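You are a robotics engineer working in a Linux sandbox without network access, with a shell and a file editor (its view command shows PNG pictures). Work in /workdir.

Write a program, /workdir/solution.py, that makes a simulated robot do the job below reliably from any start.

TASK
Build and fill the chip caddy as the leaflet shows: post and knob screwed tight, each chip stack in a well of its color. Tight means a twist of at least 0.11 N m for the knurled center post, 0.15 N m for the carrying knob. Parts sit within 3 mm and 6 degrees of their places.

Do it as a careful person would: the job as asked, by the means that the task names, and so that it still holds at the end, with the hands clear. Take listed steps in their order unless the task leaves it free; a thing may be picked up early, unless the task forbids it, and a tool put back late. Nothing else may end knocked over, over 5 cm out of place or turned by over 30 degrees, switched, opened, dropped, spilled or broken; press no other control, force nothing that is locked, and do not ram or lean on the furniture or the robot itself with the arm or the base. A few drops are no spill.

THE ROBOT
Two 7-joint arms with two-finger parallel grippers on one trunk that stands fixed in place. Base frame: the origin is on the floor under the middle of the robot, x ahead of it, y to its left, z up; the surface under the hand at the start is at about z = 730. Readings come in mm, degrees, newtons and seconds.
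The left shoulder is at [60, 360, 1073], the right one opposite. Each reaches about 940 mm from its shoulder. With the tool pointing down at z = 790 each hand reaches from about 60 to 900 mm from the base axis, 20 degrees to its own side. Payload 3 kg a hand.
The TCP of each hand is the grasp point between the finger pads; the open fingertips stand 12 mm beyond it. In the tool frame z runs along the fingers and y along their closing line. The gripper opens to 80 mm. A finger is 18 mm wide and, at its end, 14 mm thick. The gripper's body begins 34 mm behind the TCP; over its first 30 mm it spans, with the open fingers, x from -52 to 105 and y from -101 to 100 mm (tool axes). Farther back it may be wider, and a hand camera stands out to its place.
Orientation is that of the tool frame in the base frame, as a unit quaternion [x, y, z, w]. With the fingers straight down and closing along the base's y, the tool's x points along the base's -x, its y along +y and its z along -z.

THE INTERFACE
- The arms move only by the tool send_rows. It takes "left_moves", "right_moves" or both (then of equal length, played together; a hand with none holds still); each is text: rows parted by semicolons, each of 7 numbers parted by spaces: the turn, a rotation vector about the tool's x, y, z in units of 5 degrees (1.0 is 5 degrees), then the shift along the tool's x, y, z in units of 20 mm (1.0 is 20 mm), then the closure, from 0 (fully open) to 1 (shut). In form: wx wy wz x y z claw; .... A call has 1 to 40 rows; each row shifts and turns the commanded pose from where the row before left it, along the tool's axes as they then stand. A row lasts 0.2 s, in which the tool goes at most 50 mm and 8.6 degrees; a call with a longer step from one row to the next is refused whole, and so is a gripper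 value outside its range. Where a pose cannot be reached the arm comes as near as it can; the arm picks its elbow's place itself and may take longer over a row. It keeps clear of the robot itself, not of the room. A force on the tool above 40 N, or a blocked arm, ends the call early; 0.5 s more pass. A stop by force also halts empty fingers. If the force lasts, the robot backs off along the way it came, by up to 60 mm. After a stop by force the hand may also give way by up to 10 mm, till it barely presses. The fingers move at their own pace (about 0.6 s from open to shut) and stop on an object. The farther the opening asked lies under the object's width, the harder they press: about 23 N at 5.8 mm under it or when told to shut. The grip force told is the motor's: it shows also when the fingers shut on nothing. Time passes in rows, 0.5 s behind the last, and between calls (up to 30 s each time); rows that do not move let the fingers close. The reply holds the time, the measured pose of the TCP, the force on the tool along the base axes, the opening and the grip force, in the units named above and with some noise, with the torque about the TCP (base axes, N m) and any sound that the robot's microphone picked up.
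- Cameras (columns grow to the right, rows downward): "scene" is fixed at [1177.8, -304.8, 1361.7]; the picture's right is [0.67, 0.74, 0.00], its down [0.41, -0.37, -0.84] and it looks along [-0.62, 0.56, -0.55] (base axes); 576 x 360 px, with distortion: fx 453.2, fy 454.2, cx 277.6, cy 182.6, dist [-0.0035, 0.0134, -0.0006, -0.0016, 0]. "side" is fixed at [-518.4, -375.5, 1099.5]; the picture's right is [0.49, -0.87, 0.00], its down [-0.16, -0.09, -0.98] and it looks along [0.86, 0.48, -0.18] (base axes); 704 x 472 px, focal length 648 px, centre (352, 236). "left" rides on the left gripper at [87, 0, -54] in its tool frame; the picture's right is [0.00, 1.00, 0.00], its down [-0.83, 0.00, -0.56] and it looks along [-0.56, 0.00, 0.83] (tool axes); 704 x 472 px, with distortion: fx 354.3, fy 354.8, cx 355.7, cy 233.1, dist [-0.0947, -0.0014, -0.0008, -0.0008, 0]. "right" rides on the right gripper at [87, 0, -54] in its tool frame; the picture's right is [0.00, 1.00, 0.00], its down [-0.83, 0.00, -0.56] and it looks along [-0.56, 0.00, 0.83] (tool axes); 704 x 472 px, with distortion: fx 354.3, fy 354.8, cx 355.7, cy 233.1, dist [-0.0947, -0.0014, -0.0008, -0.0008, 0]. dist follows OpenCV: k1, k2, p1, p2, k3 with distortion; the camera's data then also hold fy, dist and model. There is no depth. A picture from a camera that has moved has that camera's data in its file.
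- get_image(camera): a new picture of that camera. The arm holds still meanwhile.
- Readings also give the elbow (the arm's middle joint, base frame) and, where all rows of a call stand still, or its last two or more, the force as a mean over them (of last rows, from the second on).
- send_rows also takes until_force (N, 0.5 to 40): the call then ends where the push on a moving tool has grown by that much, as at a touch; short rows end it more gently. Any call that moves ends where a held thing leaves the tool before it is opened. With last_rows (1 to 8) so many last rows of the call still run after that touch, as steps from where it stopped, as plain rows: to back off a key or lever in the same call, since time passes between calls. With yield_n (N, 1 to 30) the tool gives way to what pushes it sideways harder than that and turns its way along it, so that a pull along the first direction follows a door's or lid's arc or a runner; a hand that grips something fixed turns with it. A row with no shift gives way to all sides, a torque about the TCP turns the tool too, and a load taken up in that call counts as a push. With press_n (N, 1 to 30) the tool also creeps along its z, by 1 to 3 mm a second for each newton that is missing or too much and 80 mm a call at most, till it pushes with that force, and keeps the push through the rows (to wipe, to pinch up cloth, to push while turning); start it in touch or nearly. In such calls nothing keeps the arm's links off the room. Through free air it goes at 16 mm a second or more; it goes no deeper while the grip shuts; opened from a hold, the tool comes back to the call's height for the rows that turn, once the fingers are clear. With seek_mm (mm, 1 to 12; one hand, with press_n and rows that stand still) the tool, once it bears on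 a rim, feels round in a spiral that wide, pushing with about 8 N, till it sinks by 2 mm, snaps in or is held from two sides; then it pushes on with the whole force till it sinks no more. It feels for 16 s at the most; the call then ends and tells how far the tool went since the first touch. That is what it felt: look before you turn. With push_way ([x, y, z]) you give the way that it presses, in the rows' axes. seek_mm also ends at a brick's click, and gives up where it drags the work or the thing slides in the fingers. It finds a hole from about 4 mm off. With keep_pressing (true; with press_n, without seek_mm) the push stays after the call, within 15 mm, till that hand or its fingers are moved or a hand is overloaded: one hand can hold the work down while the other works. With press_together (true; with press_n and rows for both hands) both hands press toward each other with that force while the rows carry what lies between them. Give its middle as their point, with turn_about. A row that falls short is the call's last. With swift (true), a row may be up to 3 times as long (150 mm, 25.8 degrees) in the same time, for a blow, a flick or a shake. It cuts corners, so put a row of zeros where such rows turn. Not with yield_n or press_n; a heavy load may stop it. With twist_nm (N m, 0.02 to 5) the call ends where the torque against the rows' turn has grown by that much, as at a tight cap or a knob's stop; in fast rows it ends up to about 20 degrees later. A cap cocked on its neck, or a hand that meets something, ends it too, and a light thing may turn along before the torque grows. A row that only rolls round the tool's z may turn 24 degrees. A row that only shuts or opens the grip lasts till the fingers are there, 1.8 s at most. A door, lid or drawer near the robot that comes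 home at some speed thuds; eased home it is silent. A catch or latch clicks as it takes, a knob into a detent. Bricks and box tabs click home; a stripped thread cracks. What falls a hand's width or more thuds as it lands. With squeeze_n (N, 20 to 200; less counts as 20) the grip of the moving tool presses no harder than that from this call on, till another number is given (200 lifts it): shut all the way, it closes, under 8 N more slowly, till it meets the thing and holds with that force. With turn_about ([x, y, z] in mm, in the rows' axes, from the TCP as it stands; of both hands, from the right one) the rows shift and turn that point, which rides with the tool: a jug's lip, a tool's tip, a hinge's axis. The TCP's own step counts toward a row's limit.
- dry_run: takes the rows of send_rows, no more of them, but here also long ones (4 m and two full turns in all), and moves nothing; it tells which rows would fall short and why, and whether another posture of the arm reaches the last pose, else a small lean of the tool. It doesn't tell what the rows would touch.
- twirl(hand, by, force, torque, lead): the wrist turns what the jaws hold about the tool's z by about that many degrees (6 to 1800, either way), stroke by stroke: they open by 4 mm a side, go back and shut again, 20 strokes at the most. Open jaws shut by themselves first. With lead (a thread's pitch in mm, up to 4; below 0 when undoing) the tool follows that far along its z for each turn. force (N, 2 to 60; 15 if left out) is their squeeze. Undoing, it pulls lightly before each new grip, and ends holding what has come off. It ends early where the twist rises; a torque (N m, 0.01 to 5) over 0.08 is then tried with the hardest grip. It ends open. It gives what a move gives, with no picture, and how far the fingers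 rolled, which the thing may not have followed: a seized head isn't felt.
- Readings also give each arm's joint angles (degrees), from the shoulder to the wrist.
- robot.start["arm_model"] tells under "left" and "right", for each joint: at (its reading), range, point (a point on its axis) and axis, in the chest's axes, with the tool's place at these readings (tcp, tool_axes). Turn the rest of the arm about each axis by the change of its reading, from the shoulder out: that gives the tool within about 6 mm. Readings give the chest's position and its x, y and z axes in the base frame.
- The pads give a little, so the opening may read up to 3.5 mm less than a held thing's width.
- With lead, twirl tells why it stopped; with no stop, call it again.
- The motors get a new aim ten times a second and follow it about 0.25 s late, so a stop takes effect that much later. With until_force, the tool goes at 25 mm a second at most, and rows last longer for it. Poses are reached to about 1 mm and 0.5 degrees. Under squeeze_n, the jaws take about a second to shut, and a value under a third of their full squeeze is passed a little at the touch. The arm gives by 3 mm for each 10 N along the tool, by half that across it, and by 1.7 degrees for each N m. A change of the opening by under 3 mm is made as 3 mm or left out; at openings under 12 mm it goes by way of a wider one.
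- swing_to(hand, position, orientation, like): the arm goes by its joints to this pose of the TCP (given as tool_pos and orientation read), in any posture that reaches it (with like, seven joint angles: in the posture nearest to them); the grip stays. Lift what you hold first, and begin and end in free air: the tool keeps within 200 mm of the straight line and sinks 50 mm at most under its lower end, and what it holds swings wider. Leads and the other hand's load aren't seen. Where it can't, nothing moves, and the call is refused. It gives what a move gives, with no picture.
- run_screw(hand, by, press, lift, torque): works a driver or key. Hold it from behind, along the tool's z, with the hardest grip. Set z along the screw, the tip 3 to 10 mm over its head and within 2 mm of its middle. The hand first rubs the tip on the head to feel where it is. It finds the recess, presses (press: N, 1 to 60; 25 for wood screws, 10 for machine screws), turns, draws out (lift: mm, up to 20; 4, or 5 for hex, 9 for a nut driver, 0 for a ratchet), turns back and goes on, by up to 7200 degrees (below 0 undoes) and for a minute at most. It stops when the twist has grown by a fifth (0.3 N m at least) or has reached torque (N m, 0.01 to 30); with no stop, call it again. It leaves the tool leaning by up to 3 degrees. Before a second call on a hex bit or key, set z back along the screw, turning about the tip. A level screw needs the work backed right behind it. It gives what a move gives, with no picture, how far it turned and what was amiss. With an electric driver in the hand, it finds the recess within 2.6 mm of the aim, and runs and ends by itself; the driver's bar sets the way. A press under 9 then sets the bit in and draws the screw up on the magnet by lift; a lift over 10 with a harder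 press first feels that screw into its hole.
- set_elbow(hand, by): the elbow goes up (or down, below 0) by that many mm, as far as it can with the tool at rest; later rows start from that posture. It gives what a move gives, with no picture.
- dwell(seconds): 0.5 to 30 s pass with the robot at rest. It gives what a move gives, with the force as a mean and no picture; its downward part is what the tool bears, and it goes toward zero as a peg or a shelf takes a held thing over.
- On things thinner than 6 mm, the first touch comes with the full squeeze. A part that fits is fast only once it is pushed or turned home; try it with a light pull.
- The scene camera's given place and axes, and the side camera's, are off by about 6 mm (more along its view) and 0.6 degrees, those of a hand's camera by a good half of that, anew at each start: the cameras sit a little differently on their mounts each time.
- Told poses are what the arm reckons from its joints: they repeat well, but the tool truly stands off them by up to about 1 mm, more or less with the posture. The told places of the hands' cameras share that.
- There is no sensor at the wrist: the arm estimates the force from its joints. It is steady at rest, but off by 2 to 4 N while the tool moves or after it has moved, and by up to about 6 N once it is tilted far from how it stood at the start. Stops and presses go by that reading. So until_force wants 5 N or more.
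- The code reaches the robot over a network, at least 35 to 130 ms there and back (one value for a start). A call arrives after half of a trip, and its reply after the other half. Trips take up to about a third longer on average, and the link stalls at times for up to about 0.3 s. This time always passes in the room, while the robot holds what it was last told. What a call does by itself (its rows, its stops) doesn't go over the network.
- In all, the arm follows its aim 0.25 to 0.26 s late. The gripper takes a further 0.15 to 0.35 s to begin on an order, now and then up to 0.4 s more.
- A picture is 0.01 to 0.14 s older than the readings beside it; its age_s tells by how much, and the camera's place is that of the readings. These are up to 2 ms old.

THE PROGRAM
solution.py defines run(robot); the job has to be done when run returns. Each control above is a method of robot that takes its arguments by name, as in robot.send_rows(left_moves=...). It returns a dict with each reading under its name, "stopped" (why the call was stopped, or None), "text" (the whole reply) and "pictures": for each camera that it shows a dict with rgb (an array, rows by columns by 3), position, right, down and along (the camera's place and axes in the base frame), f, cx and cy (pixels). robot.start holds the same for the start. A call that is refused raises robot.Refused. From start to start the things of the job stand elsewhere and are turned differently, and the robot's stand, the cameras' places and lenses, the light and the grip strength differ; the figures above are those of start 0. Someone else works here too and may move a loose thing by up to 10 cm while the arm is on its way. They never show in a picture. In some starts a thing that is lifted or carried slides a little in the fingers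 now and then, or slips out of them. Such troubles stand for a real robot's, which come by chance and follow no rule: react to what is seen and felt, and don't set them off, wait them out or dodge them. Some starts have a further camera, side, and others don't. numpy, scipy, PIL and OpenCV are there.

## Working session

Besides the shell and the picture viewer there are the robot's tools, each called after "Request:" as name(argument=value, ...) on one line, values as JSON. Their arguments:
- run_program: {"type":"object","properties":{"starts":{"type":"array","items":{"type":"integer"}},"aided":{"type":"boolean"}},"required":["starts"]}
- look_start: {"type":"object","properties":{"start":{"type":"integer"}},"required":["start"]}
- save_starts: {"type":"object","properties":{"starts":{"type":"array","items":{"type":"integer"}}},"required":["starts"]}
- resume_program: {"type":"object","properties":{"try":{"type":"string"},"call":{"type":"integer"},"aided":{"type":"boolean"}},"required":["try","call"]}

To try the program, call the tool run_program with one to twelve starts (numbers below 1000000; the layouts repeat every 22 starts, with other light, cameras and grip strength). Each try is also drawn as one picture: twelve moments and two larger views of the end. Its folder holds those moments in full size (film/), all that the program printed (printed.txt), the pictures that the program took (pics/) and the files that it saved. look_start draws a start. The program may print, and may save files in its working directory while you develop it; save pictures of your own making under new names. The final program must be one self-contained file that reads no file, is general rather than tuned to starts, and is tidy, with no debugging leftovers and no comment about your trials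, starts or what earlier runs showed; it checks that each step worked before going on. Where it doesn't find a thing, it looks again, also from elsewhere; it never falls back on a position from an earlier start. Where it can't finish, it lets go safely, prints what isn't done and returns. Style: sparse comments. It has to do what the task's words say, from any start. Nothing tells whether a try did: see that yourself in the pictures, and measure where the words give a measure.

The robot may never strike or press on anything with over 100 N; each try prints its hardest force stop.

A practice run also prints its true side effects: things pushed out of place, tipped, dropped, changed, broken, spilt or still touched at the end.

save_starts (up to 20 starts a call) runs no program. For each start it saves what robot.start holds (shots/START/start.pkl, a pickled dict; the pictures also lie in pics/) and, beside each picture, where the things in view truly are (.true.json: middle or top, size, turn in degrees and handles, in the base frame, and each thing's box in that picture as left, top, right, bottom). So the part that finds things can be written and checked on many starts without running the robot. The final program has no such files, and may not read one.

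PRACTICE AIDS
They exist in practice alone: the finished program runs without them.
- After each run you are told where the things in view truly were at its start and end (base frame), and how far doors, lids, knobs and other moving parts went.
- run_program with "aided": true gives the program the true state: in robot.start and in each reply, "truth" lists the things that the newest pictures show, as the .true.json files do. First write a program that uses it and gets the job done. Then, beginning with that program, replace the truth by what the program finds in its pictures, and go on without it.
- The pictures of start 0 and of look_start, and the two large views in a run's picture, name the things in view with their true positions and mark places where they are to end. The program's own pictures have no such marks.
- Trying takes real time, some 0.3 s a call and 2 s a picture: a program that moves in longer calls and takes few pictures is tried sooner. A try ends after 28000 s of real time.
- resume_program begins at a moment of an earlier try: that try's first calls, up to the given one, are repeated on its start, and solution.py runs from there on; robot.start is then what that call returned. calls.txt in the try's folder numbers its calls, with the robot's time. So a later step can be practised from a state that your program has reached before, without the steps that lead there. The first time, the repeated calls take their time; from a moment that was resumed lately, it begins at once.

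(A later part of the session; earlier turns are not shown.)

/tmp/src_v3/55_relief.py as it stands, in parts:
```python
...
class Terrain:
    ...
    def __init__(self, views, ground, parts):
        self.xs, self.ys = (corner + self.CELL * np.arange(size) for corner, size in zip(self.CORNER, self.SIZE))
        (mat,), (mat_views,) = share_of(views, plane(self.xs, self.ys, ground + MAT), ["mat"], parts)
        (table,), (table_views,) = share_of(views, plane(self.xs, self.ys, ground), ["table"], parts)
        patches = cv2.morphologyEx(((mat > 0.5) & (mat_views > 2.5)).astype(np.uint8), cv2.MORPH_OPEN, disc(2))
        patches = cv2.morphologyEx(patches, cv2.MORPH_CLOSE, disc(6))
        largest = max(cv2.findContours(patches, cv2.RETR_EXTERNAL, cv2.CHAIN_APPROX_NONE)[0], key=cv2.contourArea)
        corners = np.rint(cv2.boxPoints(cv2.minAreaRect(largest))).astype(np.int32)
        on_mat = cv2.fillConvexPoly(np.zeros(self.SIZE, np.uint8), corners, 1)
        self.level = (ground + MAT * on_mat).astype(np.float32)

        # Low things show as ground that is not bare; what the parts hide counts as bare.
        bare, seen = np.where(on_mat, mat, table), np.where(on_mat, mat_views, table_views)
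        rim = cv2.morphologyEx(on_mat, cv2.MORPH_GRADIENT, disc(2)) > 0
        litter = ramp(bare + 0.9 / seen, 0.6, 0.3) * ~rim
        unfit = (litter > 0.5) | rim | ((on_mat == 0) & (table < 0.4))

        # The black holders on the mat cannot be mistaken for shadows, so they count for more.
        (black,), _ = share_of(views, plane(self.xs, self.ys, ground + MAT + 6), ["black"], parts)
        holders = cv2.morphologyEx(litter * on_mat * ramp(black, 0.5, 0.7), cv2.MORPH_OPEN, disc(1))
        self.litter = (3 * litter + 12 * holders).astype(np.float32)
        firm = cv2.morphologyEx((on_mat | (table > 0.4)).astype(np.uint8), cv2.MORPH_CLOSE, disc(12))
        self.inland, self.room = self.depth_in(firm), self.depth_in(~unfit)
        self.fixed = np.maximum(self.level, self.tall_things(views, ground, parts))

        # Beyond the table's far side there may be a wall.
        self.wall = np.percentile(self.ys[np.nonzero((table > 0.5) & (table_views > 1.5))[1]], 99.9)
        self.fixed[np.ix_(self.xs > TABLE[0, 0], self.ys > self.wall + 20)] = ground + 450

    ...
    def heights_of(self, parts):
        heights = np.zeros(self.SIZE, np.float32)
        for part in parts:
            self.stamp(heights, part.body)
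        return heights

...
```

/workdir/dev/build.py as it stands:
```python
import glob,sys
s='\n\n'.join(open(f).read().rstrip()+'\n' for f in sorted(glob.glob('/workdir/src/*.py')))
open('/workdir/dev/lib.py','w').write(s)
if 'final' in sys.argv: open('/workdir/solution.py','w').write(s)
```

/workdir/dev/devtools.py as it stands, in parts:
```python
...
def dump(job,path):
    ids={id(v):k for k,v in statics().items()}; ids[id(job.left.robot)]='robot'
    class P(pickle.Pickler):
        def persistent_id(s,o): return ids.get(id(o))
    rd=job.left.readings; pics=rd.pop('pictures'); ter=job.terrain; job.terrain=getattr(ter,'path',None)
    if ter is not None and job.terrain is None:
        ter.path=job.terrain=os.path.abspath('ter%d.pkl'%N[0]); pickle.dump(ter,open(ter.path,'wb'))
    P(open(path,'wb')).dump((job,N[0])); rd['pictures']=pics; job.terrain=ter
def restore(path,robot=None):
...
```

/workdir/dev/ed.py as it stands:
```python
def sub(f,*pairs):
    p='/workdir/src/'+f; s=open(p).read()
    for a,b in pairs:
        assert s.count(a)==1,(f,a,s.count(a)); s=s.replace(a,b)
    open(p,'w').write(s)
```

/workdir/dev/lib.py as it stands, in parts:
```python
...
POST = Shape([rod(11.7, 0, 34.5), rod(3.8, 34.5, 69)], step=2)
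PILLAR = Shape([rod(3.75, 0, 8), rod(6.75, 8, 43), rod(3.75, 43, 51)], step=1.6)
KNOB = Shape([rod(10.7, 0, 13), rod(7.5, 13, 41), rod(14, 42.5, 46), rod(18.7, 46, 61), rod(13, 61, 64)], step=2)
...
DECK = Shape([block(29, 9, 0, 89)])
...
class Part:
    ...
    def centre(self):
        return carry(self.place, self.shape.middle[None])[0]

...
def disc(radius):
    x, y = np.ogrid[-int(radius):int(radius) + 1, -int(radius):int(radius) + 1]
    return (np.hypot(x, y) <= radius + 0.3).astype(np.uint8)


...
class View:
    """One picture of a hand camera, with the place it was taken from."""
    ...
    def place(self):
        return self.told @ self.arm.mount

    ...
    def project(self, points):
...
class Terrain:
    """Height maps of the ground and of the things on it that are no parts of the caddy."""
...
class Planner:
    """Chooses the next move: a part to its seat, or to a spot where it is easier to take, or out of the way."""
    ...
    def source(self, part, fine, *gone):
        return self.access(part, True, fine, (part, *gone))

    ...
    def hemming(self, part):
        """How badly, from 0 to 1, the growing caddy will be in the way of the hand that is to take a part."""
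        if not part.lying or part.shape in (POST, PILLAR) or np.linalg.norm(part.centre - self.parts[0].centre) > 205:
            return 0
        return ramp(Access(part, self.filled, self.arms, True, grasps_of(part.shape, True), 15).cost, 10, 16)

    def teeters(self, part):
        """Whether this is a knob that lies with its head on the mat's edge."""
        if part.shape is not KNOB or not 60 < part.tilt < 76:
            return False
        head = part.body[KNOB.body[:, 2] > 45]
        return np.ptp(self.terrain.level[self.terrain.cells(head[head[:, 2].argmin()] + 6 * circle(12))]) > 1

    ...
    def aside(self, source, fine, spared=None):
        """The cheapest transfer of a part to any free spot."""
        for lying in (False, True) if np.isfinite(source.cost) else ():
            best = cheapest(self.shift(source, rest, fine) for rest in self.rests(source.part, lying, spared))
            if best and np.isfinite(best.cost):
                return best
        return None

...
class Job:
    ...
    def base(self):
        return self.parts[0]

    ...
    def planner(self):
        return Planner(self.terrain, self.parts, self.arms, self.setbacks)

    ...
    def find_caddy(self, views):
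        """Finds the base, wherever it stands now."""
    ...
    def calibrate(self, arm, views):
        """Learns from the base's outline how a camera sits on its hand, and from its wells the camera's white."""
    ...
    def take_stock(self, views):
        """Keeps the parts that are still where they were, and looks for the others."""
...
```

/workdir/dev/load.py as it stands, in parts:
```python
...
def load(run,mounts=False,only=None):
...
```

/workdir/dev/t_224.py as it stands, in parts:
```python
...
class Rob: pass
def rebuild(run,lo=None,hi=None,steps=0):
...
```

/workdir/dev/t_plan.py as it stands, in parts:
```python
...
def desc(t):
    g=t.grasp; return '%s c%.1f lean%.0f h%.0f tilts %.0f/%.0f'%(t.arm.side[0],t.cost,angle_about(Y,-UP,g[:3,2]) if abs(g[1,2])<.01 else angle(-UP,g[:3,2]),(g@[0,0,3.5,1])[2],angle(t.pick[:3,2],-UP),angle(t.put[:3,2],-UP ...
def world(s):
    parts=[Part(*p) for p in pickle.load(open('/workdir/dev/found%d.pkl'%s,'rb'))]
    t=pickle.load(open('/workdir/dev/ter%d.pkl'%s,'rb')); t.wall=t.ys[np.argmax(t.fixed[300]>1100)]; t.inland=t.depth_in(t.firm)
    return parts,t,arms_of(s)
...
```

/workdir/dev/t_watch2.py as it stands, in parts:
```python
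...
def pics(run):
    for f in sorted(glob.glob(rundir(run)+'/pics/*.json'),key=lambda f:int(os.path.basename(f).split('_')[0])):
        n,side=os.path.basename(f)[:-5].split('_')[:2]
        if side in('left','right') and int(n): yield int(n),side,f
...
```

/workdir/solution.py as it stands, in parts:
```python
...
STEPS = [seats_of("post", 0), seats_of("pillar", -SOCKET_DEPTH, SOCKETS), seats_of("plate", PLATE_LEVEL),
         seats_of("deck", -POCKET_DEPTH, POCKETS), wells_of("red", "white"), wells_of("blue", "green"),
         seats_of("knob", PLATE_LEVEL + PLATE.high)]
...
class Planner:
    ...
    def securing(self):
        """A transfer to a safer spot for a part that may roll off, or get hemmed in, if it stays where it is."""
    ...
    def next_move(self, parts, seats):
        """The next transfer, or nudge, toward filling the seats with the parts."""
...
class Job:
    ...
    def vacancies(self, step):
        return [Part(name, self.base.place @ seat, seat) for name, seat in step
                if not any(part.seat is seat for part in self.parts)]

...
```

View /workdir/dev/v/m.png

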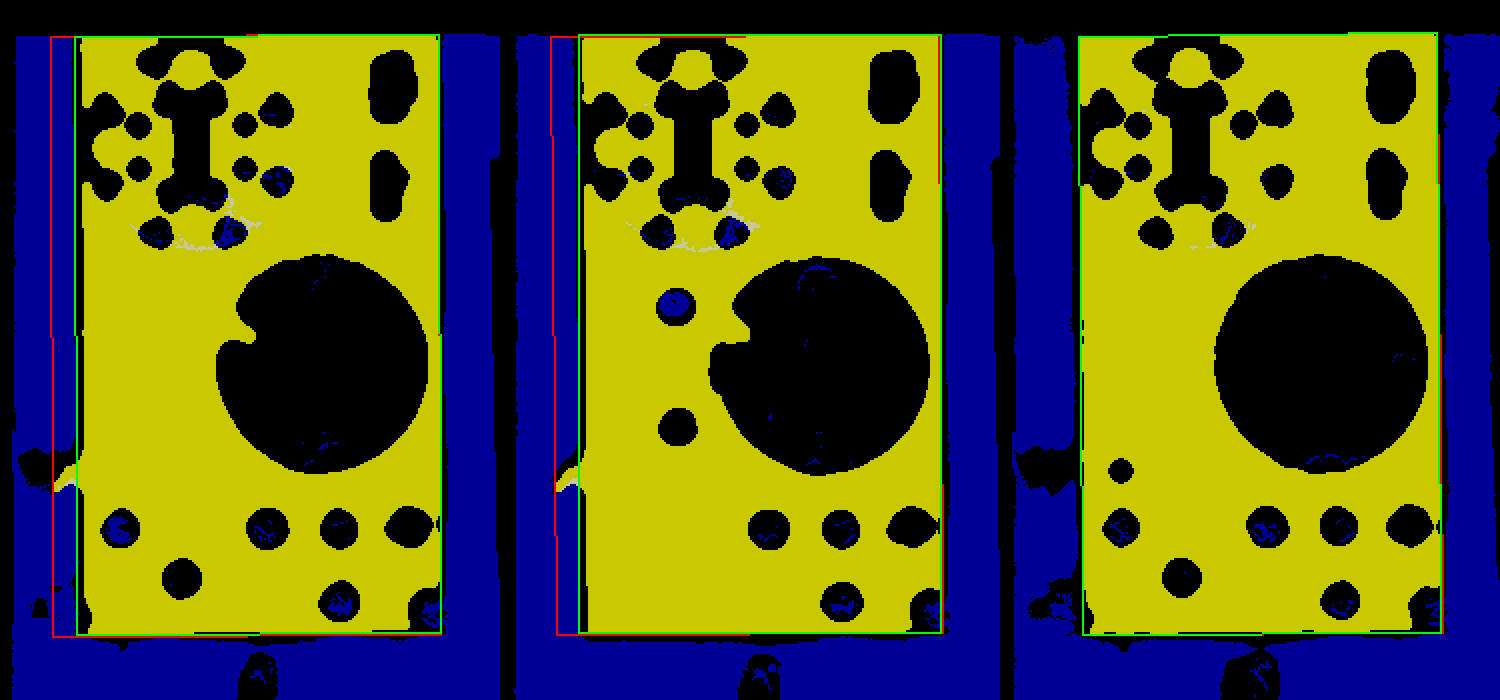

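```bash
cd /workdir/dev; python3 - <<'E'
from ed import sub
sub('55_relief.py',("""        patches = cv2.morphologyEx(((mat > 0.5) & (mat_views > 2.5)).astype(np.uint8), cv2.MORPH_OPEN, disc(2))
        patches = cv2.morphologyEx(patches, cv2.MORPH_CLOSE, disc(6))
""","""
        # Brass can look like the mat, so the parts themselves are left out.
        patches = ((mat > 0.5) & (mat_views > 2.5) & (cv2.dilate(self.heights_of(parts), disc(3)) == 0))
        patches = cv2.morphologyEx(patches.astype(np.uint8), cv2.MORPH_OPEN, disc(2))
        patches = cv2.morphologyEx(patches, cv2.MORPH_CLOSE, disc(6))
"""))
sub('55_relief.py',("patches = ((mat > 0.5) & (mat_views > 2.5) & (cv2.dilate(self.heights_of(parts), disc(3)) == 0))","patches = (mat > 0.5) & (mat_views > 2.5) & (cv2.dilate(self.heights_of(parts), disc(3)) == 0)"))
E
python3 build.py
cat > t_224c.py <<'E'
from t_224 import *
import t_plan
job=rebuild(sys.argv[1],*map(int,sys.argv[3:5])); d='/tmp/'+sys.argv[2]; os.makedirs(d,exist_ok=True); os.chdir(d); D.dump(job,d+'/s.pkl')
t=job.terrain; ij=np.argwhere(t.level>t.level.min()+1)*2+(0,-700)-job.base.centre[:2]; print(sys.argv[1:],'mat',ij.min(0),ij.max(0))
P=job.planner
for p in job.parts:
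    if p.seat is None and (p.shape is KNOB or p.shape is PILLAR and p.lying):
        src=P.source(p,True); t=P.aside(src,True); print('  ',p.name,p.centre,round(p.tilt,1),P.teeters(p),'src',src.cost,t and (t.cost,t.target.centre,t.target.tilt,P.hemming(t.target)))
E
(python3 t_224c.py 058_start224 a > /tmp/a.txt 2>&1 &  python3 t_224c.py 058_start224 b 387 439 > /tmp/b.txt 2>&1; wait; python3 t_224c.py 045_start202 c > /tmp/c.txt 2>&1 & python3 t_224c.py 058_start239 d > /tmp/d.txt 2>&1; wait); cat /tmp/[abcd].txt
cat > t_mat4.py <<'E'
from t_plan import *
for s in range(22,44):
    parts,ter,arms=world(s); d=np.load('/tmp/mat%d.npz'%s); mat,mv=d['mat'],d['mv']
    patches=(mat > 0.5) & (mv > 2.5) & (cv2.dilate(ter.heights_of(parts), disc(3)) == 0)
    patches = cv2.morphologyEx(patches.astype(np.uint8), cv2.MORPH_OPEN, disc(2)); patches = cv2.morphologyEx(patches, cv2.MORPH_CLOSE, disc(6))
    largest=max(cv2.findContours(patches,cv2.RETR_EXTERNAL,cv2.CHAIN_APPROX_NONE)[0],key=cv2.contourArea)
    xy=cv2.boxPoints(cv2.minAreaRect(largest))[:,::-1]*2+(0,-700)-d['c'][:2]
    k=next(p for p in parts if p.shape is KNOB); P=Planner(ter,parts,arms,0)
    print(s,xy[np.lexsort((xy[:,1],xy[:,0]>0))].ravel().round(),'knob',(k.centre-d['c']).round(),round(k.tilt),P.teeters(k))
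E
python3 t_mat4.py
```

```text
['058_start224', 'a'] mat [-329.5 -240.4] [270.5 119.6]
   knob [831.5 -63.5 751.4] 69.4 True src 8.892653601378498 (np.float64(13.240614827490852), array([692. ,  60. , 755.3]), np.float64(80.0), np.float64(0.0))
   pillar [691.  -59.9 739.4] 81.5 False src inf None
['058_start224', 'b', '387', '439'] mat [-330.  -239.3] [270.  120.7]
   pillar [690.8 -60.1 739.1] 97.2 False src 9.246738277241198 (np.float64(17.211534251889724), array([596. , -24. , 764.7]), np.float64(0.0), 0)
['045_start202', 'c'] mat [-330.7 -240.2] [271.3 119.8]
   knob [831.4 -61.2 750.4] 69.8 True src 4.81091984676014 (np.float64(9.159651446258568), array([692. ,  60. , 754.5]), np.float64(80.0), np.float64(0.0))
   pillar [690.5 -58.7 738.8] 99.0 False src inf None
['058_start239', 'd'] mat [-329.2 -236.8] [268.8 117.2]
   knob [808.8 -15.6 754.7] 80.6 False src 10.395615761195153 (np.float64(14.104536838627123), array([524. ,  60. , 770.5]), np.float64(0.0), 0)
   pillar [698.3 -66.5 736.2] 90.0 False src 4.973773962738539 (np.float64(7.619391337399886), array([536. ,  48. , 745.2]), np.float64(89.99999999999999), 0)
22 [-330. -238. -330.  118.  266. -238.  266.  118.] knob [  82. -178.   -2.] 89 False
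23 [-331. -236. -330.  119.  267. -238.  269.  117.] knob [ 249. -244.   -8.] 70 False
24 [-330. -238. -330.  118.  268. -238.  268.  118.] knob [ 236. -202.   12.] 0 False
25 [-332. -235. -329.  122.  264. -241.  268.  115.] knob [ 274. -210.   -8.] 69 True
26 [-328. -241. -330.  115.  270. -236.  268.  120.] knob [ 249. -258.   -8.] 70 True
27 [-330. -239. -330.  117.  268. -239.  268.  117.] knob [ 269. -175.   -9.] 92 False
28 [-330. -238. -330.  118.  268. -238.  268.  118.] knob [ 221. -184.   -4.] 80 False
29 [-330. -237. -330.  117.  268. -237.  268.  117.] knob [ 177. -223.   -4.] 79 False
30 [-329. -238. -329.  118.  267. -238.  267.  118.] knob [ 148. -240.   -9.] 93 False
31 [-328. -237. -328.  117.  268. -237.  268.  117.] knob [ 236. -202.   12.] 0 False
32 [-332. -237. -330.  120.  268. -240.  270.  117.] knob [ 226. -257.   -8.] 70 False
33 [-331. -237. -330.  120.  267. -240.  269.  118.] knob [ 270. -249.   -8.] 69 False
34 [-329. -237. -329.  119.  267. -237.  267.  119.] knob [ 147. -196.   -4.] 80 False
35 [-330. -238. -330.  118.  268. -238.  268.  118.] knob [ 217. -208.   -4.] 80 False
36 [-330. -238. -330.  118.  270. -238.  270.  118.] knob [ -66. -248.  -10.] 91 False
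37 [-335. -231. -327.  126.  263. -245.  271.  112.] knob [ 276. -142.   -8.] 69 True
38 [-332. -237. -329.  120.  268. -241.  270.  116.] knob [  25. -188.   -2.] 88 False
39 [-330. -239. -330.  117.  270. -239.  270.  117.] knob [ 244. -249.   -8.] 70 False
40 [-330. -237. -330.  119.  268. -237.  268.  119.] knob [  -9. -177.    0.] 93 False
41 [-328. -241. -328.  117.  270. -241.  270.  117.] knob [ 221. -221.   -4.] 81 False
42 [-328. -239. -328.  117.  266. -239.  266.  117.] knob [ 235. -202.   12.] 0 False
43 [-330. -237. -329.  119.  269. -239.  270.  117.] knob [ 286. -205.   -8.] 70 True
```

```bash
cd /workdir/dev; cat > t_224d.py <<'E'
from t_224 import *
import t_plan
job=D.restore('/tmp/%s/s.pkl'%sys.argv[1]); t00=time.time()
for step in STEPS[:2]:
    n=0
    while job.vacancies(step) and n<14:
        n+=1; seats=job.vacancies(step); parts=[p for p in job.parts if p.seat is None and any(p.name==s.name for s in seats)]
        P=job.planner
        try: x=P.securing() or P.next_move(parts,seats)
        except Trouble as e: print('FAIL',e); break
        print(x.part.name,x.part.centre.round(),'t%.0f'%x.part.tilt,t_plan.desc(x),'->','seat' if x.target.seat is not None else '%s t%.0f'%(x.target.centre.round(),x.target.tilt),flush=True)
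        x.part.place=x.target.place; x.part.seat=x.target.seat
print(time.time()-t00)
E
(python3 t_224d.py a > /tmp/a.txt 2>&1 & python3 t_224d.py b > /tmp/b.txt 2>&1; wait); cat /tmp/a.txt /tmp/b.txt; cd ..; python3 dev/build.py final; awk 'length>120' solution.py; md5sum solution.py; cp solution.py /tmp/final_v4.py; rm -rf /tmp/src_v4; cp -r src /tmp/src_v4
```

```text
Traceback (most recent call last):
  File "/workdir/dev/t_224d.py", line 3, in <module>
    job=D.restore('/tmp/%s/s.pkl'%sys.argv[1]); t00=time.time()
                                                    ^^^^
NameError: name 'time' is not defined. Did you mean: 'tile'? Or did you forget to import 'time'?
Traceback (most recent call last):
  File "/workdir/dev/t_224d.py", line 3, in <module>
    job=D.restore('/tmp/%s/s.pkl'%sys.argv[1]); t00=time.time()
                                                    ^^^^
NameError: name 'time' is not defined. Did you mean: 'tile'? Or did you forget to import 'time'?
daed6403d3dae15c67dbd7136e3f15bc  solution.py
```

```bash
cd /workdir/dev; sed -i 's/^import t_plan/import t_plan,time/' t_224d.py; (python3 t_224d.py a > /tmp/a.txt 2>&1 & python3 t_224d.py b > /tmp/b.txt 2>&1; wait); cat /tmp/a.txt /tmp/b.txt
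```

```text
knob [832. -64. 751.] t69 r c13.2 lean115 h27 tilts 46/35 -> [692.  60. 755.] t80
post [671. -99. 742.] t90 l c9.8 lean75 h58 tilts 15/75 -> seat
pillar [582.  23. 765.] t0 l c0.9 lean0 h34 tilts 0/0 -> seat
pillar [545. -42. 765.] t0 l c1.6 lean0 h34 tilts 0/0 -> seat
white stack [746.  -7. 781.] t0 l c1.9 lean0 h70 tilts 0/0 -> [524.  48. 781.] t0
pillar [863.  -2. 756.] t0 r c10.5 lean58 h37 tilts 58/58 -> [596. -24. 765.] t0
pillar [596. -24. 765.] t0 l c1.3 lean0 h34 tilts 0/0 -> seat
pillar [691. -60. 739.] t82 l c17.3 lean60 h37 tilts 26/60 -> [440. 192. 765.] t0
pillar [440. 192. 765.] t0 l c0.6 lean15 h37 tilts 15/15 -> seat
42.634785175323486
pillar [691. -60. 739.] t97 r c15.7 lean75 h37 tilts 17/75 -> [596. -24. 765.] t0
pillar [596. -24. 765.] t0 l c3.6 lean15 h34 tilts 15/15 -> seat
7.143174171447754
```

Request:
run_program(starts=[246,221,222,223,225,226])

```text
start 246: the program ran to its end; ended at 1584 s after 897 calls; force stops 0; side effects: none; picture: runs/059_start246/film.png
truly, at the start (base frame, mm): caddy base middle [583.0, 196.0, 755.0], turned 1.0 degrees; brass pillar middle [545.0, -41.0, 764.0], turned -64.0 degrees; brass pillar middle [691.0, -59.0, 739.0], turned 80.0 degrees; brass pillar middle [863.0, -1.0, 755.0], turned -57.0 degrees; brass pillar middle [581.0, 24.0, 764.0], turned -101.0 degrees; guide plate middle [366.0, 66.0, 751.0], turned 1.0 degrees; white chip stack middle [819.0, 214.0, 780.0], turned 1.0 degrees; red chip stack middle [745.0, 285.0, 780.0], turned 48.0 degrees; green chip stack middle [796.0, 56.0, 780.0], turned -41.0 degrees; blue chip stack middle [746.0, 141.0, 780.0], turned 142.0 degrees; white chip stack middle [746.0, -6.0, 780.0], turned -175.0 degrees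; red chip stack middle [917.0, 133.0, 750.0], turned 85.0 degrees; green chip stack middle [746.0, 213.0, 780.0], turned -77.0 degrees; blue chip stack middle [828.0, 304.0, 780.0], turned 128.0 degrees; purple card deck middle [307.0, 259.0, 783.0], turned 1.0 degrees; purple card deck middle [405.0, 259.0, 783.0], turned 1.0 degrees
truly, at the end (base frame, mm): caddy base middle [586.0, 192.0, 755.0], turned 0.0 degrees; brass pillar middle [674.0, 228.0, 778.0], turned -35.0 degrees; brass pillar middle [623.0, 104.0, 778.0], turned 124.0 degrees; brass pillar middle [499.0, 155.0, 778.0], turned -49.0 degrees; brass pillar middle [550.0, 280.0, 778.0], turned -132.0 degrees; guide plate middle [587.0, 192.0, 808.0], turned 180.0 degrees; white chip stack middle [665.0, 192.0, 792.0], turned -150.0 degrees; red chip stack middle [642.0, 248.0, 792.0], turned 47.0 degrees; green chip stack middle [588.0, 114.0, 792.0], turned 78.0 degrees; blue chip stack middle [643.0, 137.0, 792.0], turned 142.0 degrees; white chip stack middle [509.0, 192.0, 792.0], turned 169.0 degrees; red chip stack middle [532.0, 136.0, 792.0], turned -90.0 degrees; green chip stack middle [587.0, 270.0, 792.0], turned 13.0 degrees; blue chip stack middle [532.0, 247.0, 792.0], turned -113.0 degrees; purple card deck middle [588.0, 162.0, 795.0], turned 0.0 degrees; purple card deck middle [586.0, 220.0, 795.0], turned -179.0 degrees
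Setback: there is no way to bring the post to its place.
The post is tight at 0.28 N m.
The knob is tight at 0.40 N m.

start 221: the program ran to its end; ended at 1272 s after 717 calls; force stops 0; side effects: none; picture: runs/059_start221/film.png
truly, at the start (base frame, mm): caddy base middle [588.0, 205.0, 755.0], turned 0.0 degrees; brass pillar middle [676.0, -31.0, 764.0], turned -48.0 degrees; brass pillar middle [540.0, -23.0, 764.0], turned -44.0 degrees; brass pillar middle [673.0, 7.0, 764.0], turned -137.0 degrees; brass pillar middle [717.0, -30.0, 746.0], turned -176.0 degrees; guide plate middle [370.0, 77.0, 751.0], turned 0.0 degrees; white chip stack middle [824.0, 221.0, 780.0], turned 0.0 degrees; red chip stack middle [751.0, 293.0, 780.0], turned 47.0 degrees; green chip stack middle [843.0, 81.0, 780.0], turned 14.0 degrees; blue chip stack middle [751.0, 149.0, 780.0], turned 141.0 degrees; white chip stack middle [751.0, 77.0, 780.0], turned -172.0 degrees; red chip stack middle [824.0, 149.0, 780.0], turned -125.0 degrees; green chip stack middle [751.0, 221.0, 780.0], turned -78.0 degrees; blue chip stack middle [824.0, 293.0, 780.0], turned -31.0 degrees; purple card deck middle [313.0, 270.0, 783.0], turned 0.0 degrees; purple card deck middle [333.0, 222.0, 783.0], turned -39.0 degrees
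truly, at the end (base frame, mm): caddy base middle [593.0, 202.0, 755.0], turned 4.0 degrees; brass pillar middle [678.0, 245.0, 778.0], turned 28.0 degrees; brass pillar middle [636.0, 117.0, 778.0], turned 106.0 degrees; brass pillar middle [550.0, 286.0, 778.0], turned -107.0 degrees; brass pillar middle [508.0, 159.0, 778.0], turned 30.0 degrees; guide plate middle [593.0, 202.0, 808.0], turned 4.0 degrees; white chip stack middle [516.0, 196.0, 792.0], turned 44.0 degrees; red chip stack middle [644.0, 261.0, 792.0], turned -27.0 degrees; green chip stack middle [587.0, 280.0, 792.0], turned 150.0 degrees; blue chip stack middle [652.0, 150.0, 792.0], turned -9.0 degrees; white chip stack middle [672.0, 208.0, 792.0], turned -157.0 degrees; red chip stack middle [542.0, 143.0, 792.0], turned 115.0 degrees; green chip stack middle [600.0, 124.0, 792.0], turned -167.0 degrees; blue chip stack middle [534.0, 252.0, 792.0], turned -92.0 degrees; purple card deck middle [595.0, 172.0, 795.0], turned 4.0 degrees; purple card deck middle [592.0, 232.0, 795.0], turned 4.0 degrees
The post is tight at 0.17 N m.
The knob is tight at 0.25 N m.

start 222: the program ran to its end; ended at 1125 s after 618 calls; force stops 0; side effects: none; picture: runs/059_start222/film.png
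truly, at the start (base frame, mm): caddy base middle [588.0, 155.0, 755.0], turned 0.0 degrees; brass pillar middle [518.0, -45.0, 766.0], turned 0.0 degrees; brass pillar middle [698.0, -114.0, 737.0], turned 167.0 degrees; brass pillar middle [692.0, -45.0, 766.0], turned -151.0 degrees; brass pillar middle [601.0, -54.0, 764.0], turned 125.0 degrees; guide plate middle [370.0, 27.0, 751.0], turned 0.0 degrees; white chip stack middle [824.0, 171.0, 780.0], turned 0.0 degrees; red chip stack middle [751.0, 243.0, 780.0], turned 47.0 degrees; green chip stack middle [852.0, 16.0, 780.0], turned -160.0 degrees; blue chip stack middle [751.0, 99.0, 780.0], turned 141.0 degrees; white chip stack middle [608.0, -150.0, 749.0], turned -5.0 degrees; red chip stack middle [850.0, 93.0, 780.0], turned 167.0 degrees; green chip stack middle [751.0, 171.0, 780.0], turned -78.0 degrees; blue chip stack middle [824.0, 243.0, 780.0], turned -31.0 degrees; purple card deck middle [313.0, 220.0, 783.0], turned 0.0 degrees; purple card deck middle [411.0, 220.0, 783.0], turned 0.0 degrees
truly, at the end (base frame, mm): caddy base middle [588.0, 153.0, 755.0], turned 3.0 degrees; brass pillar middle [628.0, 67.0, 778.0], turned 14.0 degrees; brass pillar middle [502.0, 113.0, 778.0], turned -91.0 degrees; brass pillar middle [674.0, 193.0, 778.0], turned -122.0 degrees; brass pillar middle [547.0, 239.0, 778.0], turned -162.0 degrees; guide plate middle [588.0, 152.0, 808.0], turned -177.0 degrees; white chip stack middle [666.0, 157.0, 792.0], turned 1.0 degrees; red chip stack middle [641.0, 211.0, 792.0], turned 152.0 degrees; green chip stack middle [592.0, 75.0, 792.0], turned -62.0 degrees; blue chip stack middle [530.0, 206.0, 792.0], turned 6.0 degrees; white chip stack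 middle [511.0, 149.0, 792.0], turned 165.0 degrees; red chip stack middle [535.0, 96.0, 792.0], turned -163.0 degrees; green chip stack middle [584.0, 230.0, 792.0], turned 12.0 degrees; blue chip stack middle [646.0, 100.0, 792.0], turned -61.0 degrees; purple card deck middle [589.0, 124.0, 795.0], turned 3.0 degrees; purple card deck middle [587.0, 183.0, 795.0], turned -177.0 degrees
The post is tight at 0.27 N m.
Setback: the pillar slipped out of the hand.
The knob is tight at 0.31 N m.

start 223: the program ran to its end; ended at 1109 s after 646 calls; force stops 0; side effects: none; picture: runs/059_start223/film.png
truly, at the start (base frame, mm): caddy base middle [591.0, 200.0, 755.0], turned -1.0 degrees; brass pillar middle [519.0, 1.0, 766.0], turned -1.0 degrees; brass pillar middle [799.0, 74.0, 764.0], turned -14.0 degrees; brass pillar middle [628.0, -75.0, 737.0], turned 125.0 degrees; brass pillar middle [713.0, 27.0, 764.0], turned 82.0 degrees; guide plate middle [372.0, 75.0, 751.0], turned -1.0 degrees; white chip stack middle [859.0, 210.0, 780.0], turned -48.0 degrees; red chip stack middle [755.0, 286.0, 780.0], turned 46.0 degrees; green chip stack middle [846.0, 63.0, 780.0], turned -104.0 degrees; blue chip stack middle [754.0, 142.0, 780.0], turned 140.0 degrees; white chip stack middle [762.0, -104.0, 749.0], turned 7.0 degrees; red chip stack middle [827.0, 141.0, 780.0], turned -126.0 degrees; green chip stack middle [754.0, 214.0, 780.0], turned -79.0 degrees; blue chip stack middle [850.0, 302.0, 780.0], turned 4.0 degrees; purple card deck middle [300.0, 319.0, 783.0], turned 126.0 degrees; purple card deck middle [415.0, 267.0, 783.0], turned -1.0 degrees
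truly, at the end (base frame, mm): caddy base middle [590.0, 201.0, 755.0], turned 4.0 degrees; brass pillar middle [547.0, 286.0, 778.0], turned 89.0 degrees; brass pillar middle [633.0, 116.0, 778.0], turned 6.0 degrees; brass pillar middle [506.0, 158.0, 778.0], turned 36.0 degrees; brass pillar middle [675.0, 243.0, 778.0], turned 48.0 degrees; guide plate middle [590.0, 200.0, 808.0], turned -176.0 degrees; white chip stack middle [860.0, 210.0, 780.0], turned -48.0 degrees; red chip stack middle [756.0, 286.0, 780.0], turned 46.0 degrees; green chip stack middle [846.0, 63.0, 780.0], turned -104.0 degrees; blue chip stack middle [754.0, 142.0, 780.0], turned 140.0 degrees; white chip stack middle [762.0, -104.0, 749.0], turned 7.0 degrees; red chip stack middle [827.0, 141.0, 780.0], turned -126.0 degrees; green chip stack middle [755.0, 214.0, 780.0], turned -79.0 degrees; blue chip stack middle [851.0, 302.0, 780.0], turned 4.0 degrees; purple card deck middle [295.0, 408.0, 739.0], turned -163.0 degrees; purple card deck middle [588.0, 229.0, 795.0], turned -175.0 degrees
The post is tight at 0.18 N m.
Setback: the pillar slipped out of the hand.
Setback: the pillar slipped out of the hand.
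Setback: the deck slipped out of the hand.
Setback: there is no way to bring the deck to its place.
Setback: there is no way to bring the deck to its place.
Setback: there is no way to bring the deck to its place.
Setback: there is no way to bring the deck to its place.
Not done: deck, deck
Not done: white stack, red stack, white stack, red stack
Not done: green stack, blue stack, green stack, blue stack
Not done: knob

start 225: the program ran to its end; ended at 1212 s after 682 calls; force stops 0; side effects: none; picture: runs/059_start225/film.png
truly, at the start (base frame, mm): caddy base middle [592.0, 302.0, 755.0], turned 0.0 degrees; brass pillar middle [519.0, 82.0, 764.0], turned -147.0 degrees; brass pillar middle [618.0, 69.0, 764.0], turned -115.0 degrees; brass pillar middle [671.0, 66.0, 746.0], turned -9.0 degrees; brass pillar middle [711.0, 85.0, 764.0], turned -57.0 degrees; guide plate middle [375.0, 173.0, 751.0], turned 0.0 degrees; white chip stack middle [828.0, 320.0, 780.0], turned 0.0 degrees; red chip stack middle [755.0, 391.0, 780.0], turned 47.0 degrees; green chip stack middle [829.0, 176.0, 780.0], turned 94.0 degrees; blue chip stack middle [756.0, 247.0, 780.0], turned 141.0 degrees; white chip stack middle [756.0, 175.0, 780.0], turned -172.0 degrees; red chip stack middle [857.0, 235.0, 780.0], turned 163.0 degrees; green chip stack middle [755.0, 319.0, 780.0], turned -78.0 degrees; blue chip stack middle [828.0, 392.0, 780.0], turned -31.0 degrees; purple card deck middle [280.0, 391.0, 783.0], turned -136.0 degrees; purple card deck middle [415.0, 366.0, 783.0], turned 0.0 degrees
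truly, at the end (base frame, mm): caddy base middle [595.0, 300.0, 755.0], turned 3.0 degrees; brass pillar middle [554.0, 386.0, 778.0], turned -87.0 degrees; brass pillar middle [636.0, 215.0, 778.0], turned -160.0 degrees; brass pillar middle [509.0, 259.0, 778.0], turned -99.0 degrees; brass pillar middle [680.0, 341.0, 778.0], turned 4.0 degrees; guide plate middle [595.0, 300.0, 808.0], turned -177.0 degrees; white chip stack middle [518.0, 296.0, 792.0], turned 120.0 degrees; red chip stack middle [647.0, 358.0, 792.0], turned 93.0 degrees; green chip stack middle [599.0, 223.0, 792.0], turned -55.0 degrees; blue chip stack middle [537.0, 352.0, 792.0], turned -158.0 degrees; white chip stack middle [673.0, 304.0, 792.0], turned -172.0 degrees; red chip stack middle [543.0, 242.0, 792.0], turned -152.0 degrees; green chip stack middle [591.0, 378.0, 792.0], turned -123.0 degrees; blue chip stack middle [653.0, 248.0, 792.0], turned -121.0 degrees; purple card deck middle [596.0, 271.0, 795.0], turned -177.0 degrees; purple card deck middle [593.0, 330.0, 795.0], turned -177.0 degrees
The post is tight at 0.16 N m.
The knob is tight at 0.26 N m.

start 226: the program ran to its end; ended at 1066 s after 574 calls; force stops 0; side effects: none; picture: runs/059_start226/film.png
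truly, at the start (base frame, mm): caddy base middle [588.0, 205.0, 755.0], turned 0.0 degrees; brass pillar middle [598.0, -61.0, 737.0], turned 4.0 degrees; brass pillar middle [767.0, -43.0, 755.0], turned 175.0 degrees; brass pillar middle [657.0, -62.0, 737.0], turned 6.0 degrees; brass pillar middle [546.0, -25.0, 764.0], turned 121.0 degrees; guide plate middle [370.0, 77.0, 751.0], turned 0.0 degrees; white chip stack middle [817.0, 231.0, 780.0], turned 6.0 degrees; red chip stack middle [751.0, 293.0, 780.0], turned 47.0 degrees; green chip stack middle [824.0, 77.0, 780.0], turned 94.0 degrees; blue chip stack middle [751.0, 149.0, 780.0], turned 141.0 degrees; white chip stack middle [751.0, 77.0, 780.0], turned -172.0 degrees; red chip stack middle [851.0, 137.0, 780.0], turned -74.0 degrees; green chip stack middle [751.0, 221.0, 780.0], turned -78.0 degrees; blue chip stack middle [857.0, 316.0, 780.0], turned -95.0 degrees; purple card deck middle [329.0, 224.0, 783.0], turned 2.0 degrees; purple card deck middle [411.0, 270.0, 783.0], turned 0.0 degrees
truly, at the end (base frame, mm): caddy base middle [588.0, 205.0, 755.0], turned 0.0 degrees; brass pillar middle [625.0, 117.0, 778.0], turned 75.0 degrees; brass pillar middle [676.0, 241.0, 778.0], turned 161.0 degrees; brass pillar middle [637.0, -16.0, 746.0], turned -97.0 degrees; brass pillar middle [552.0, 293.0, 778.0], turned -44.0 degrees; guide plate middle [370.0, 77.0, 751.0], turned 0.0 degrees; white chip stack middle [817.0, 231.0, 780.0], turned 6.0 degrees; red chip stack middle [751.0, 293.0, 780.0], turned 47.0 degrees; green chip stack middle [824.0, 77.0, 780.0], turned 94.0 degrees; blue chip stack middle [751.0, 149.0, 780.0], turned 141.0 degrees; white chip stack middle [536.0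, 59.0, 780.0], turned 158.0 degrees; red chip stack middle [851.0, 137.0, 780.0], turned -74.0 degrees; green chip stack middle [751.0, 221.0, 780.0], turned -78.0 degrees; blue chip stack middle [857.0, 316.0, 780.0], turned -95.0 degrees; purple card deck middle [329.0, 224.0, 783.0], turned 2.0 degrees; purple card deck middle [411.0, 270.0, 783.0], turned 0.0 degrees
Setback: the post slipped out of the hand.
The post is tight at 0.26 N m.
Setback: the pillar slipped out of the hand.
Setback: the hand met something on its way to the pillar.
Setback: the hand met something on its way to the pillar.
Setback: the hand met something on its way to the pillar.
Setback: there is no way to bring the pillar to its place.
Not done: pillar, pillar, pillar, pillar
Not done: plate
Not done: deck, deck
Not done: white stack, red stack, white stack, red stack
Not done: green stack, blue stack, green stack, blue stack
Not done: knob
```

```bash
cd /workdir/dev; cat > t_end.py <<'E'
from t_224 import *
import t_plan,time,lib
run,name,steps=sys.argv[1],sys.argv[2],int(sys.argv[3])
ps=[x for x in pics(run)]
s=int(re.search(r'start(\d+)',run).group(1)); r=Rob(); r.start=pickle.load(open('/workdir/shots/%d/start.pkl'%(s%22),'rb'))
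job=Job(r); arm={'left':job.left,'right':job.right}
def views(xs):
    out=[]
    for n,side,f in xs:
        j=json.load(open(f)); j['rgb']=cv2.imread(f[:-5]+'.png')[:,:,::-1]; out.append(View(j,arm[side]))
    return out
v0=views(ps[:24]); L=[v for v in v0 if v.arm is job.left]; R=[v for v in v0 if v.arm is job.right]
job.find_caddy(L[:13]); job.calibrate(job.left,L); job.calibrate(job.right,R)
for step in STEPS[:steps]: job.parts+=job.vacancies(step)
job.tight=[p for p in job.parts if p.shape is POST]
vs=views(ps[-24:]); job.find_caddy(vs); job.take_stock(vs); job.terrain=Terrain(vs,job.ground,job.parts)
d='/tmp/'+name; os.makedirs(d,exist_ok=True); os.chdir(d); D.dump(job,d+'/s.pkl')
for p in job.parts:
    if p.seat is None and p.shape in (DECK,PILLAR):
        print(p.name,p.centre,p.place[:3,:3].T,p.tilt,p.quality,job.planner.source(p,True).cost)
        v=min(vs,key=lambda v:np.linalg.norm(v.project(p.centre)-(352,236))+np.linalg.norm(v.eye-p.centre)); u=v.project(p.centre).astype(int)
        cv2.imwrite('/tmp/%s.png'%name,cv2.resize(cv2.getRectSubPix(v.rgb,(300,300),tuple(map(float,u))),None,fx=2.3,fy=2.3)[:,:,::-1])
E
(python3 t_end.py 059_start223 e 3 > /tmp/a.txt 2>&1 & python3 t_end.py 059_start226 f 1 > /tmp/b.txt 2>&1; wait); cat /tmp/a.txt /tmp/b.txt; python3 -c "
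import cv2,numpy as np; cv2.imwrite('v/m.png',np.hstack([cv2.imread('/tmp/e.png'),cv2.imread('/tmp/f.png')]))"; sed -n '/^def refine_held/,/^def [a-z]/p' ../src/*.py; grep -n "^PAD\|^FINGER" ../src/*.py
```

```text
deck [295.  406.9 740.4] [[-1.  -0.3  0. ]
 [ 0.   0.   1. ]
 [-0.3  1.   0. ]] 90.0 0.7671014979571923 inf
deck [330.1 224.3 783.9] [[-1. -0.  0.]
 [ 0. -1.  0.]
 [ 0.  0.  1.]] 1.5812109207457903e-05 0.7903051283199608 1.101610871413272
deck [411.8 270.5 783.9] [[-1. -0.  0.]
 [ 0. -1. -0.]
 [ 0. -0.  1.]] 0.0007589529094848984 0.7097538196406216 1.7683473735234456
pillar [637.3 -14.8 746.1] [[ 0.1  1.  -0. ]
 [ 0.   0.   1. ]
 [ 1.  -0.1 -0. ]] 90.0 0.7898400772537187 18.935500985938297
def refine_held(part, view, others, proof):
    """Fits a held part anew. It may have slid down or swung about the pads, if there is enough proof of that."""
    closing = view.tool[:3, 1]
    pads = pose(along(closing, UP), carry(view.tool, PAD_MIDDLE * UP[None])[0])

    def trial(slide, swing, spread, reaches):
        start = pads @ pose(turn(UP, swing), -slide * X) @ inverse(pads) @ part.place
        place, quality = fit(part.shape, start, [view], spread, others, reaches, pads)
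        outline = carry(place, part.shape.outline(carry(inverse(place), view.eye[None])[0])[0])
        pixels = view.project(outline)[unhidden(view, outline, others, part.shape.size)]
        change = inverse(pads) @ place @ inverse(part.place) @ pads
        rise, aside = change[:2, 3]
        oddness = 0.5 * (aside ** 2 + max(rise, 0) ** 2) + 0.05 * abs(rise) + 0.2 * apart(change, np.eye(4))[1]
        return (quality - 0.5) * len(np.unique(pixels // 8, axis=0)) - proof * oddness, quality, place

    best = trial(0, 0, [1.5, 0.4, 0.4, 0.5, 0.5, 0.7], (2.5, 1.5, 1, 0.7))
    if best[1] < 0.9:
        slipped = max((trial(slide, swing, [4, 0.5, 0.4, 0.5, 0.5, 3], (6, 4, 2.5, 1.5, 1, 0.7))
                       for slide, swing in itertools.product((2, 9, 17), (0, -14, 14))), key=lambda found: found[0])
        if slipped[0] > max(best[0], 0) + 4 * proof:
            best = slipped
    evidence, part.quality, place = best
    if evidence > 2:
        part.place = place


class Finder:
    """Looks for small parts in a box of space, by the materials that the views agree on."""

    CELL = 3.5

    def __init__(self, views, box, ground, known, names):
        self.views, self.ground, self.known = views, ground, known
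        axes = [np.arange(*ends, self.CELL) for ends in (*box.T, (ground - 4, ground + 118))]
        self.points = grid(*axes).reshape(*map(len, axes), 3).astype(np.float32)
        self.materials = sorted({material for name in names for material in KINDS[name][1]})
        tall = [part for part in known if part.shape.size < 100]
        shares = share_of(views, self.points.reshape(len(axes[0]), -1, 3), self.materials, tall)[0]
        self.votes = np.square(shares, out=shares).reshape(-1, *self.points.shape[:3])
        self.random = np.random.default_rng(len(views) + len(known))
        for part in known:
            self.clear(part)

    def cells(self, points):
        index = np.rint((points - self.points[0, 0, 0]) / self.CELL).astype(int)
        return tuple(np.moveaxis(np.clip(index, 0, np.array(self.points.shape[:3]) - 1), -1, 0))

    def clear(self, part):
        box = tuple(slice(a, b + 1) for a, b in self.cells(part.centre + np.outer((-1, 1), [part.shape.size + 8] * 3)))
        points = self.points[box]
        self.votes[(slice(None), *box)] *= part.distance(points.reshape(-1, 3)).reshape(points.shape[:3]) > 2.5

    def seeds(self, name, count):
        shape, materials, _ = KINDS[name]
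        field = gaussian_filter(self.votes[self.materials.index(materials[0])], shape.solids[0, 4] / 2 / self.CELL)
        field = field[:, :, self.points[0, 0, :, 2] < self.ground + 30 + shape.high / 2].max(2)
        for _ in range(count):
            i, j = np.unravel_index(field.argmax(), field.shape)
            if field[i, j] < 0.06:
                return
            yield self.points[i, j, 0]
            cv2.circle(field, (int(j), int(i)), int((shape.radius + 10) / self.CELL), 0, -1)

    def guess(self, name, seed):
        """The resting pose near the seed that best fills the votes and leaves few around it."""
        shape, materials, _ = KINDS[name]
        random = self.random
        probes = random.uniform(-1, 1, (6000, 3)) * (np.array([shape.radius, shape.radius, shape.high / 2]) + 8)
        gaps = shape.distance(probes + shape.middle)
        inner, outer = np.flatnonzero(gaps.min(1) < -1.5)[:70], np.flatnonzero(np.abs(gaps.min(1) - 6) < 2)[:70]
        chosen = np.r_[inner, outer]
        layers = np.array([self.materials.index(m) for m in materials])[gaps[chosen].argmin(1)]
        weights = np.r_[np.full(len(inner), 1 / len(inner)), np.full(len(outer), -0.8 / len(outer))]
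        corners = shape.edges[::4, :3] - shape.middle

        # Heading, tilt, x, y, how far above the table the part's lowest point is, and its turn about its own axis.
        count, tilts = 1000, [0, 0, 0, 20, 45, 70, 90, 90, 90, 100] + [125, 180, 180] * (shape is KNOB)
        trials = np.c_[random.uniform(0, 360, count), random.choice(tilts, count),
                       seed[:2] + random.normal(0, shape.size / 3.5, (count, 2)),
                       random.choice([0, MAT, MAT, MAT + 5, MAT + BASE_HEIGHT], count),
                       random.choice([0, 0, 0, 0, 90], count)]
        for scatter in (1, 0.7, 0.5, 0.35, 0.25, 0):
            R = turn(UP, trials[:, 0]) @ turn(X, trials[:, 1]) @ turn(UP, trials[:, 5])
            centres = np.c_[trials[:, 2:4], self.ground + np.clip(trials[:, 4], 0, 36) - (R[:, 2] @ corners.T).min(1)]
            merit = self.votes[(layers, *self.cells(carry(pose(R, centres), probes[chosen])))] @ weights
            merit -= 0.004 * np.maximum(trials[:, 4] - MAT, 0)
            order = np.argsort(-merit)[:30]
            trials = np.repeat(trials[order], 12, 0)
            nudges = random.normal(0, (14, 10, 5, 5, 3, 0), trials.shape)
            trials += scatter * nudges * (random.random(trials.shape) < 0.6)
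        best = order[0]
        return merit[best], pose(R[best], centres[best] - R[best] @ shape.middle)

    def settle(self, part):
        """The best fit near a guess. A part fits fairly well when slid or turned a bit, the post even end for end."""
        refine(part, self.views, self.known, self.ground, 4)
        nudges = [(0, 0)] + [(0, -11), (0, 11)] * int(part.tilt > 45) + [(-16, 0), (16, 0)] * (part.shape is DECK)
        changes = [pose(turn(UP, spin), slide * UP) for spin, slide in nudges if 0.3 < part.quality < 0.62]
        changes += [pose(turn(X, 180), POST.solids[0, 3] * UP)] * (part.shape is POST)
        rivals = [Part(part.name, part.place @ change) for change in changes]
        for rival in rivals:
            refine(rival, self.views, self.known, self.ground, 4)
        return max([part] + rivals, key=lambda found: found.quality * (found.lowest > self.ground - 5))

    def find(self, name, count, least):
        """Adds the best few parts of this name to the known ones, if their outlines agree well enough."""
        guesses = sorted((self.guess(name, seed) for seed in self.seeds(name, 3 * count + 8)), key=lambda g: -g[0])
        tried, fitted = [], []
        for merit, place in guesses:
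            part = Part(name, place)
            if merit < 0.08 or len(fitted) >= count and len(tried) >= count + 2:
                break
            if any(np.linalg.norm(part.centre - c) < 6 for c in tried) or any(part.overlaps(f[1]) for f in fitted):
                continue
            tried.append(part.centre)
            part = self.settle(part)
            evidence = part, self.views, self.known
            merit = part.quality * (colouring(*evidence) - overflow(*evidence)) * ramp(sightings(*evidence).sum(), 1, 3)
            if part.quality > least and merit > 0.5 * least and part.lowest > self.ground - 5:
                fitted.append((merit, part))
        for _, part in sorted(fitted, key=lambda f: -f[0]):
            if count and not any(part.overlaps(other) for other in self.known):
                self.known.append(part)
                self.clear(part)
                count -= 1
# ---------------------------------------------------------------- what is in the way

SHEET_HEIGHT = 275


def stereo_points(views, ground):
../src/10_shapes.py:124:FINGER = [(12, 9, 0, 14), (-5, 9, 0, 14), (-5.1, 9, 7, 14), (-23, 11, 10, 25), (-36, 14, 4, 30)]
../src/10_shapes.py:125:PAD, PAD_MIDDLE = 8.5, 3.5  # half the size of a finger's pad, and its place along the tool
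```

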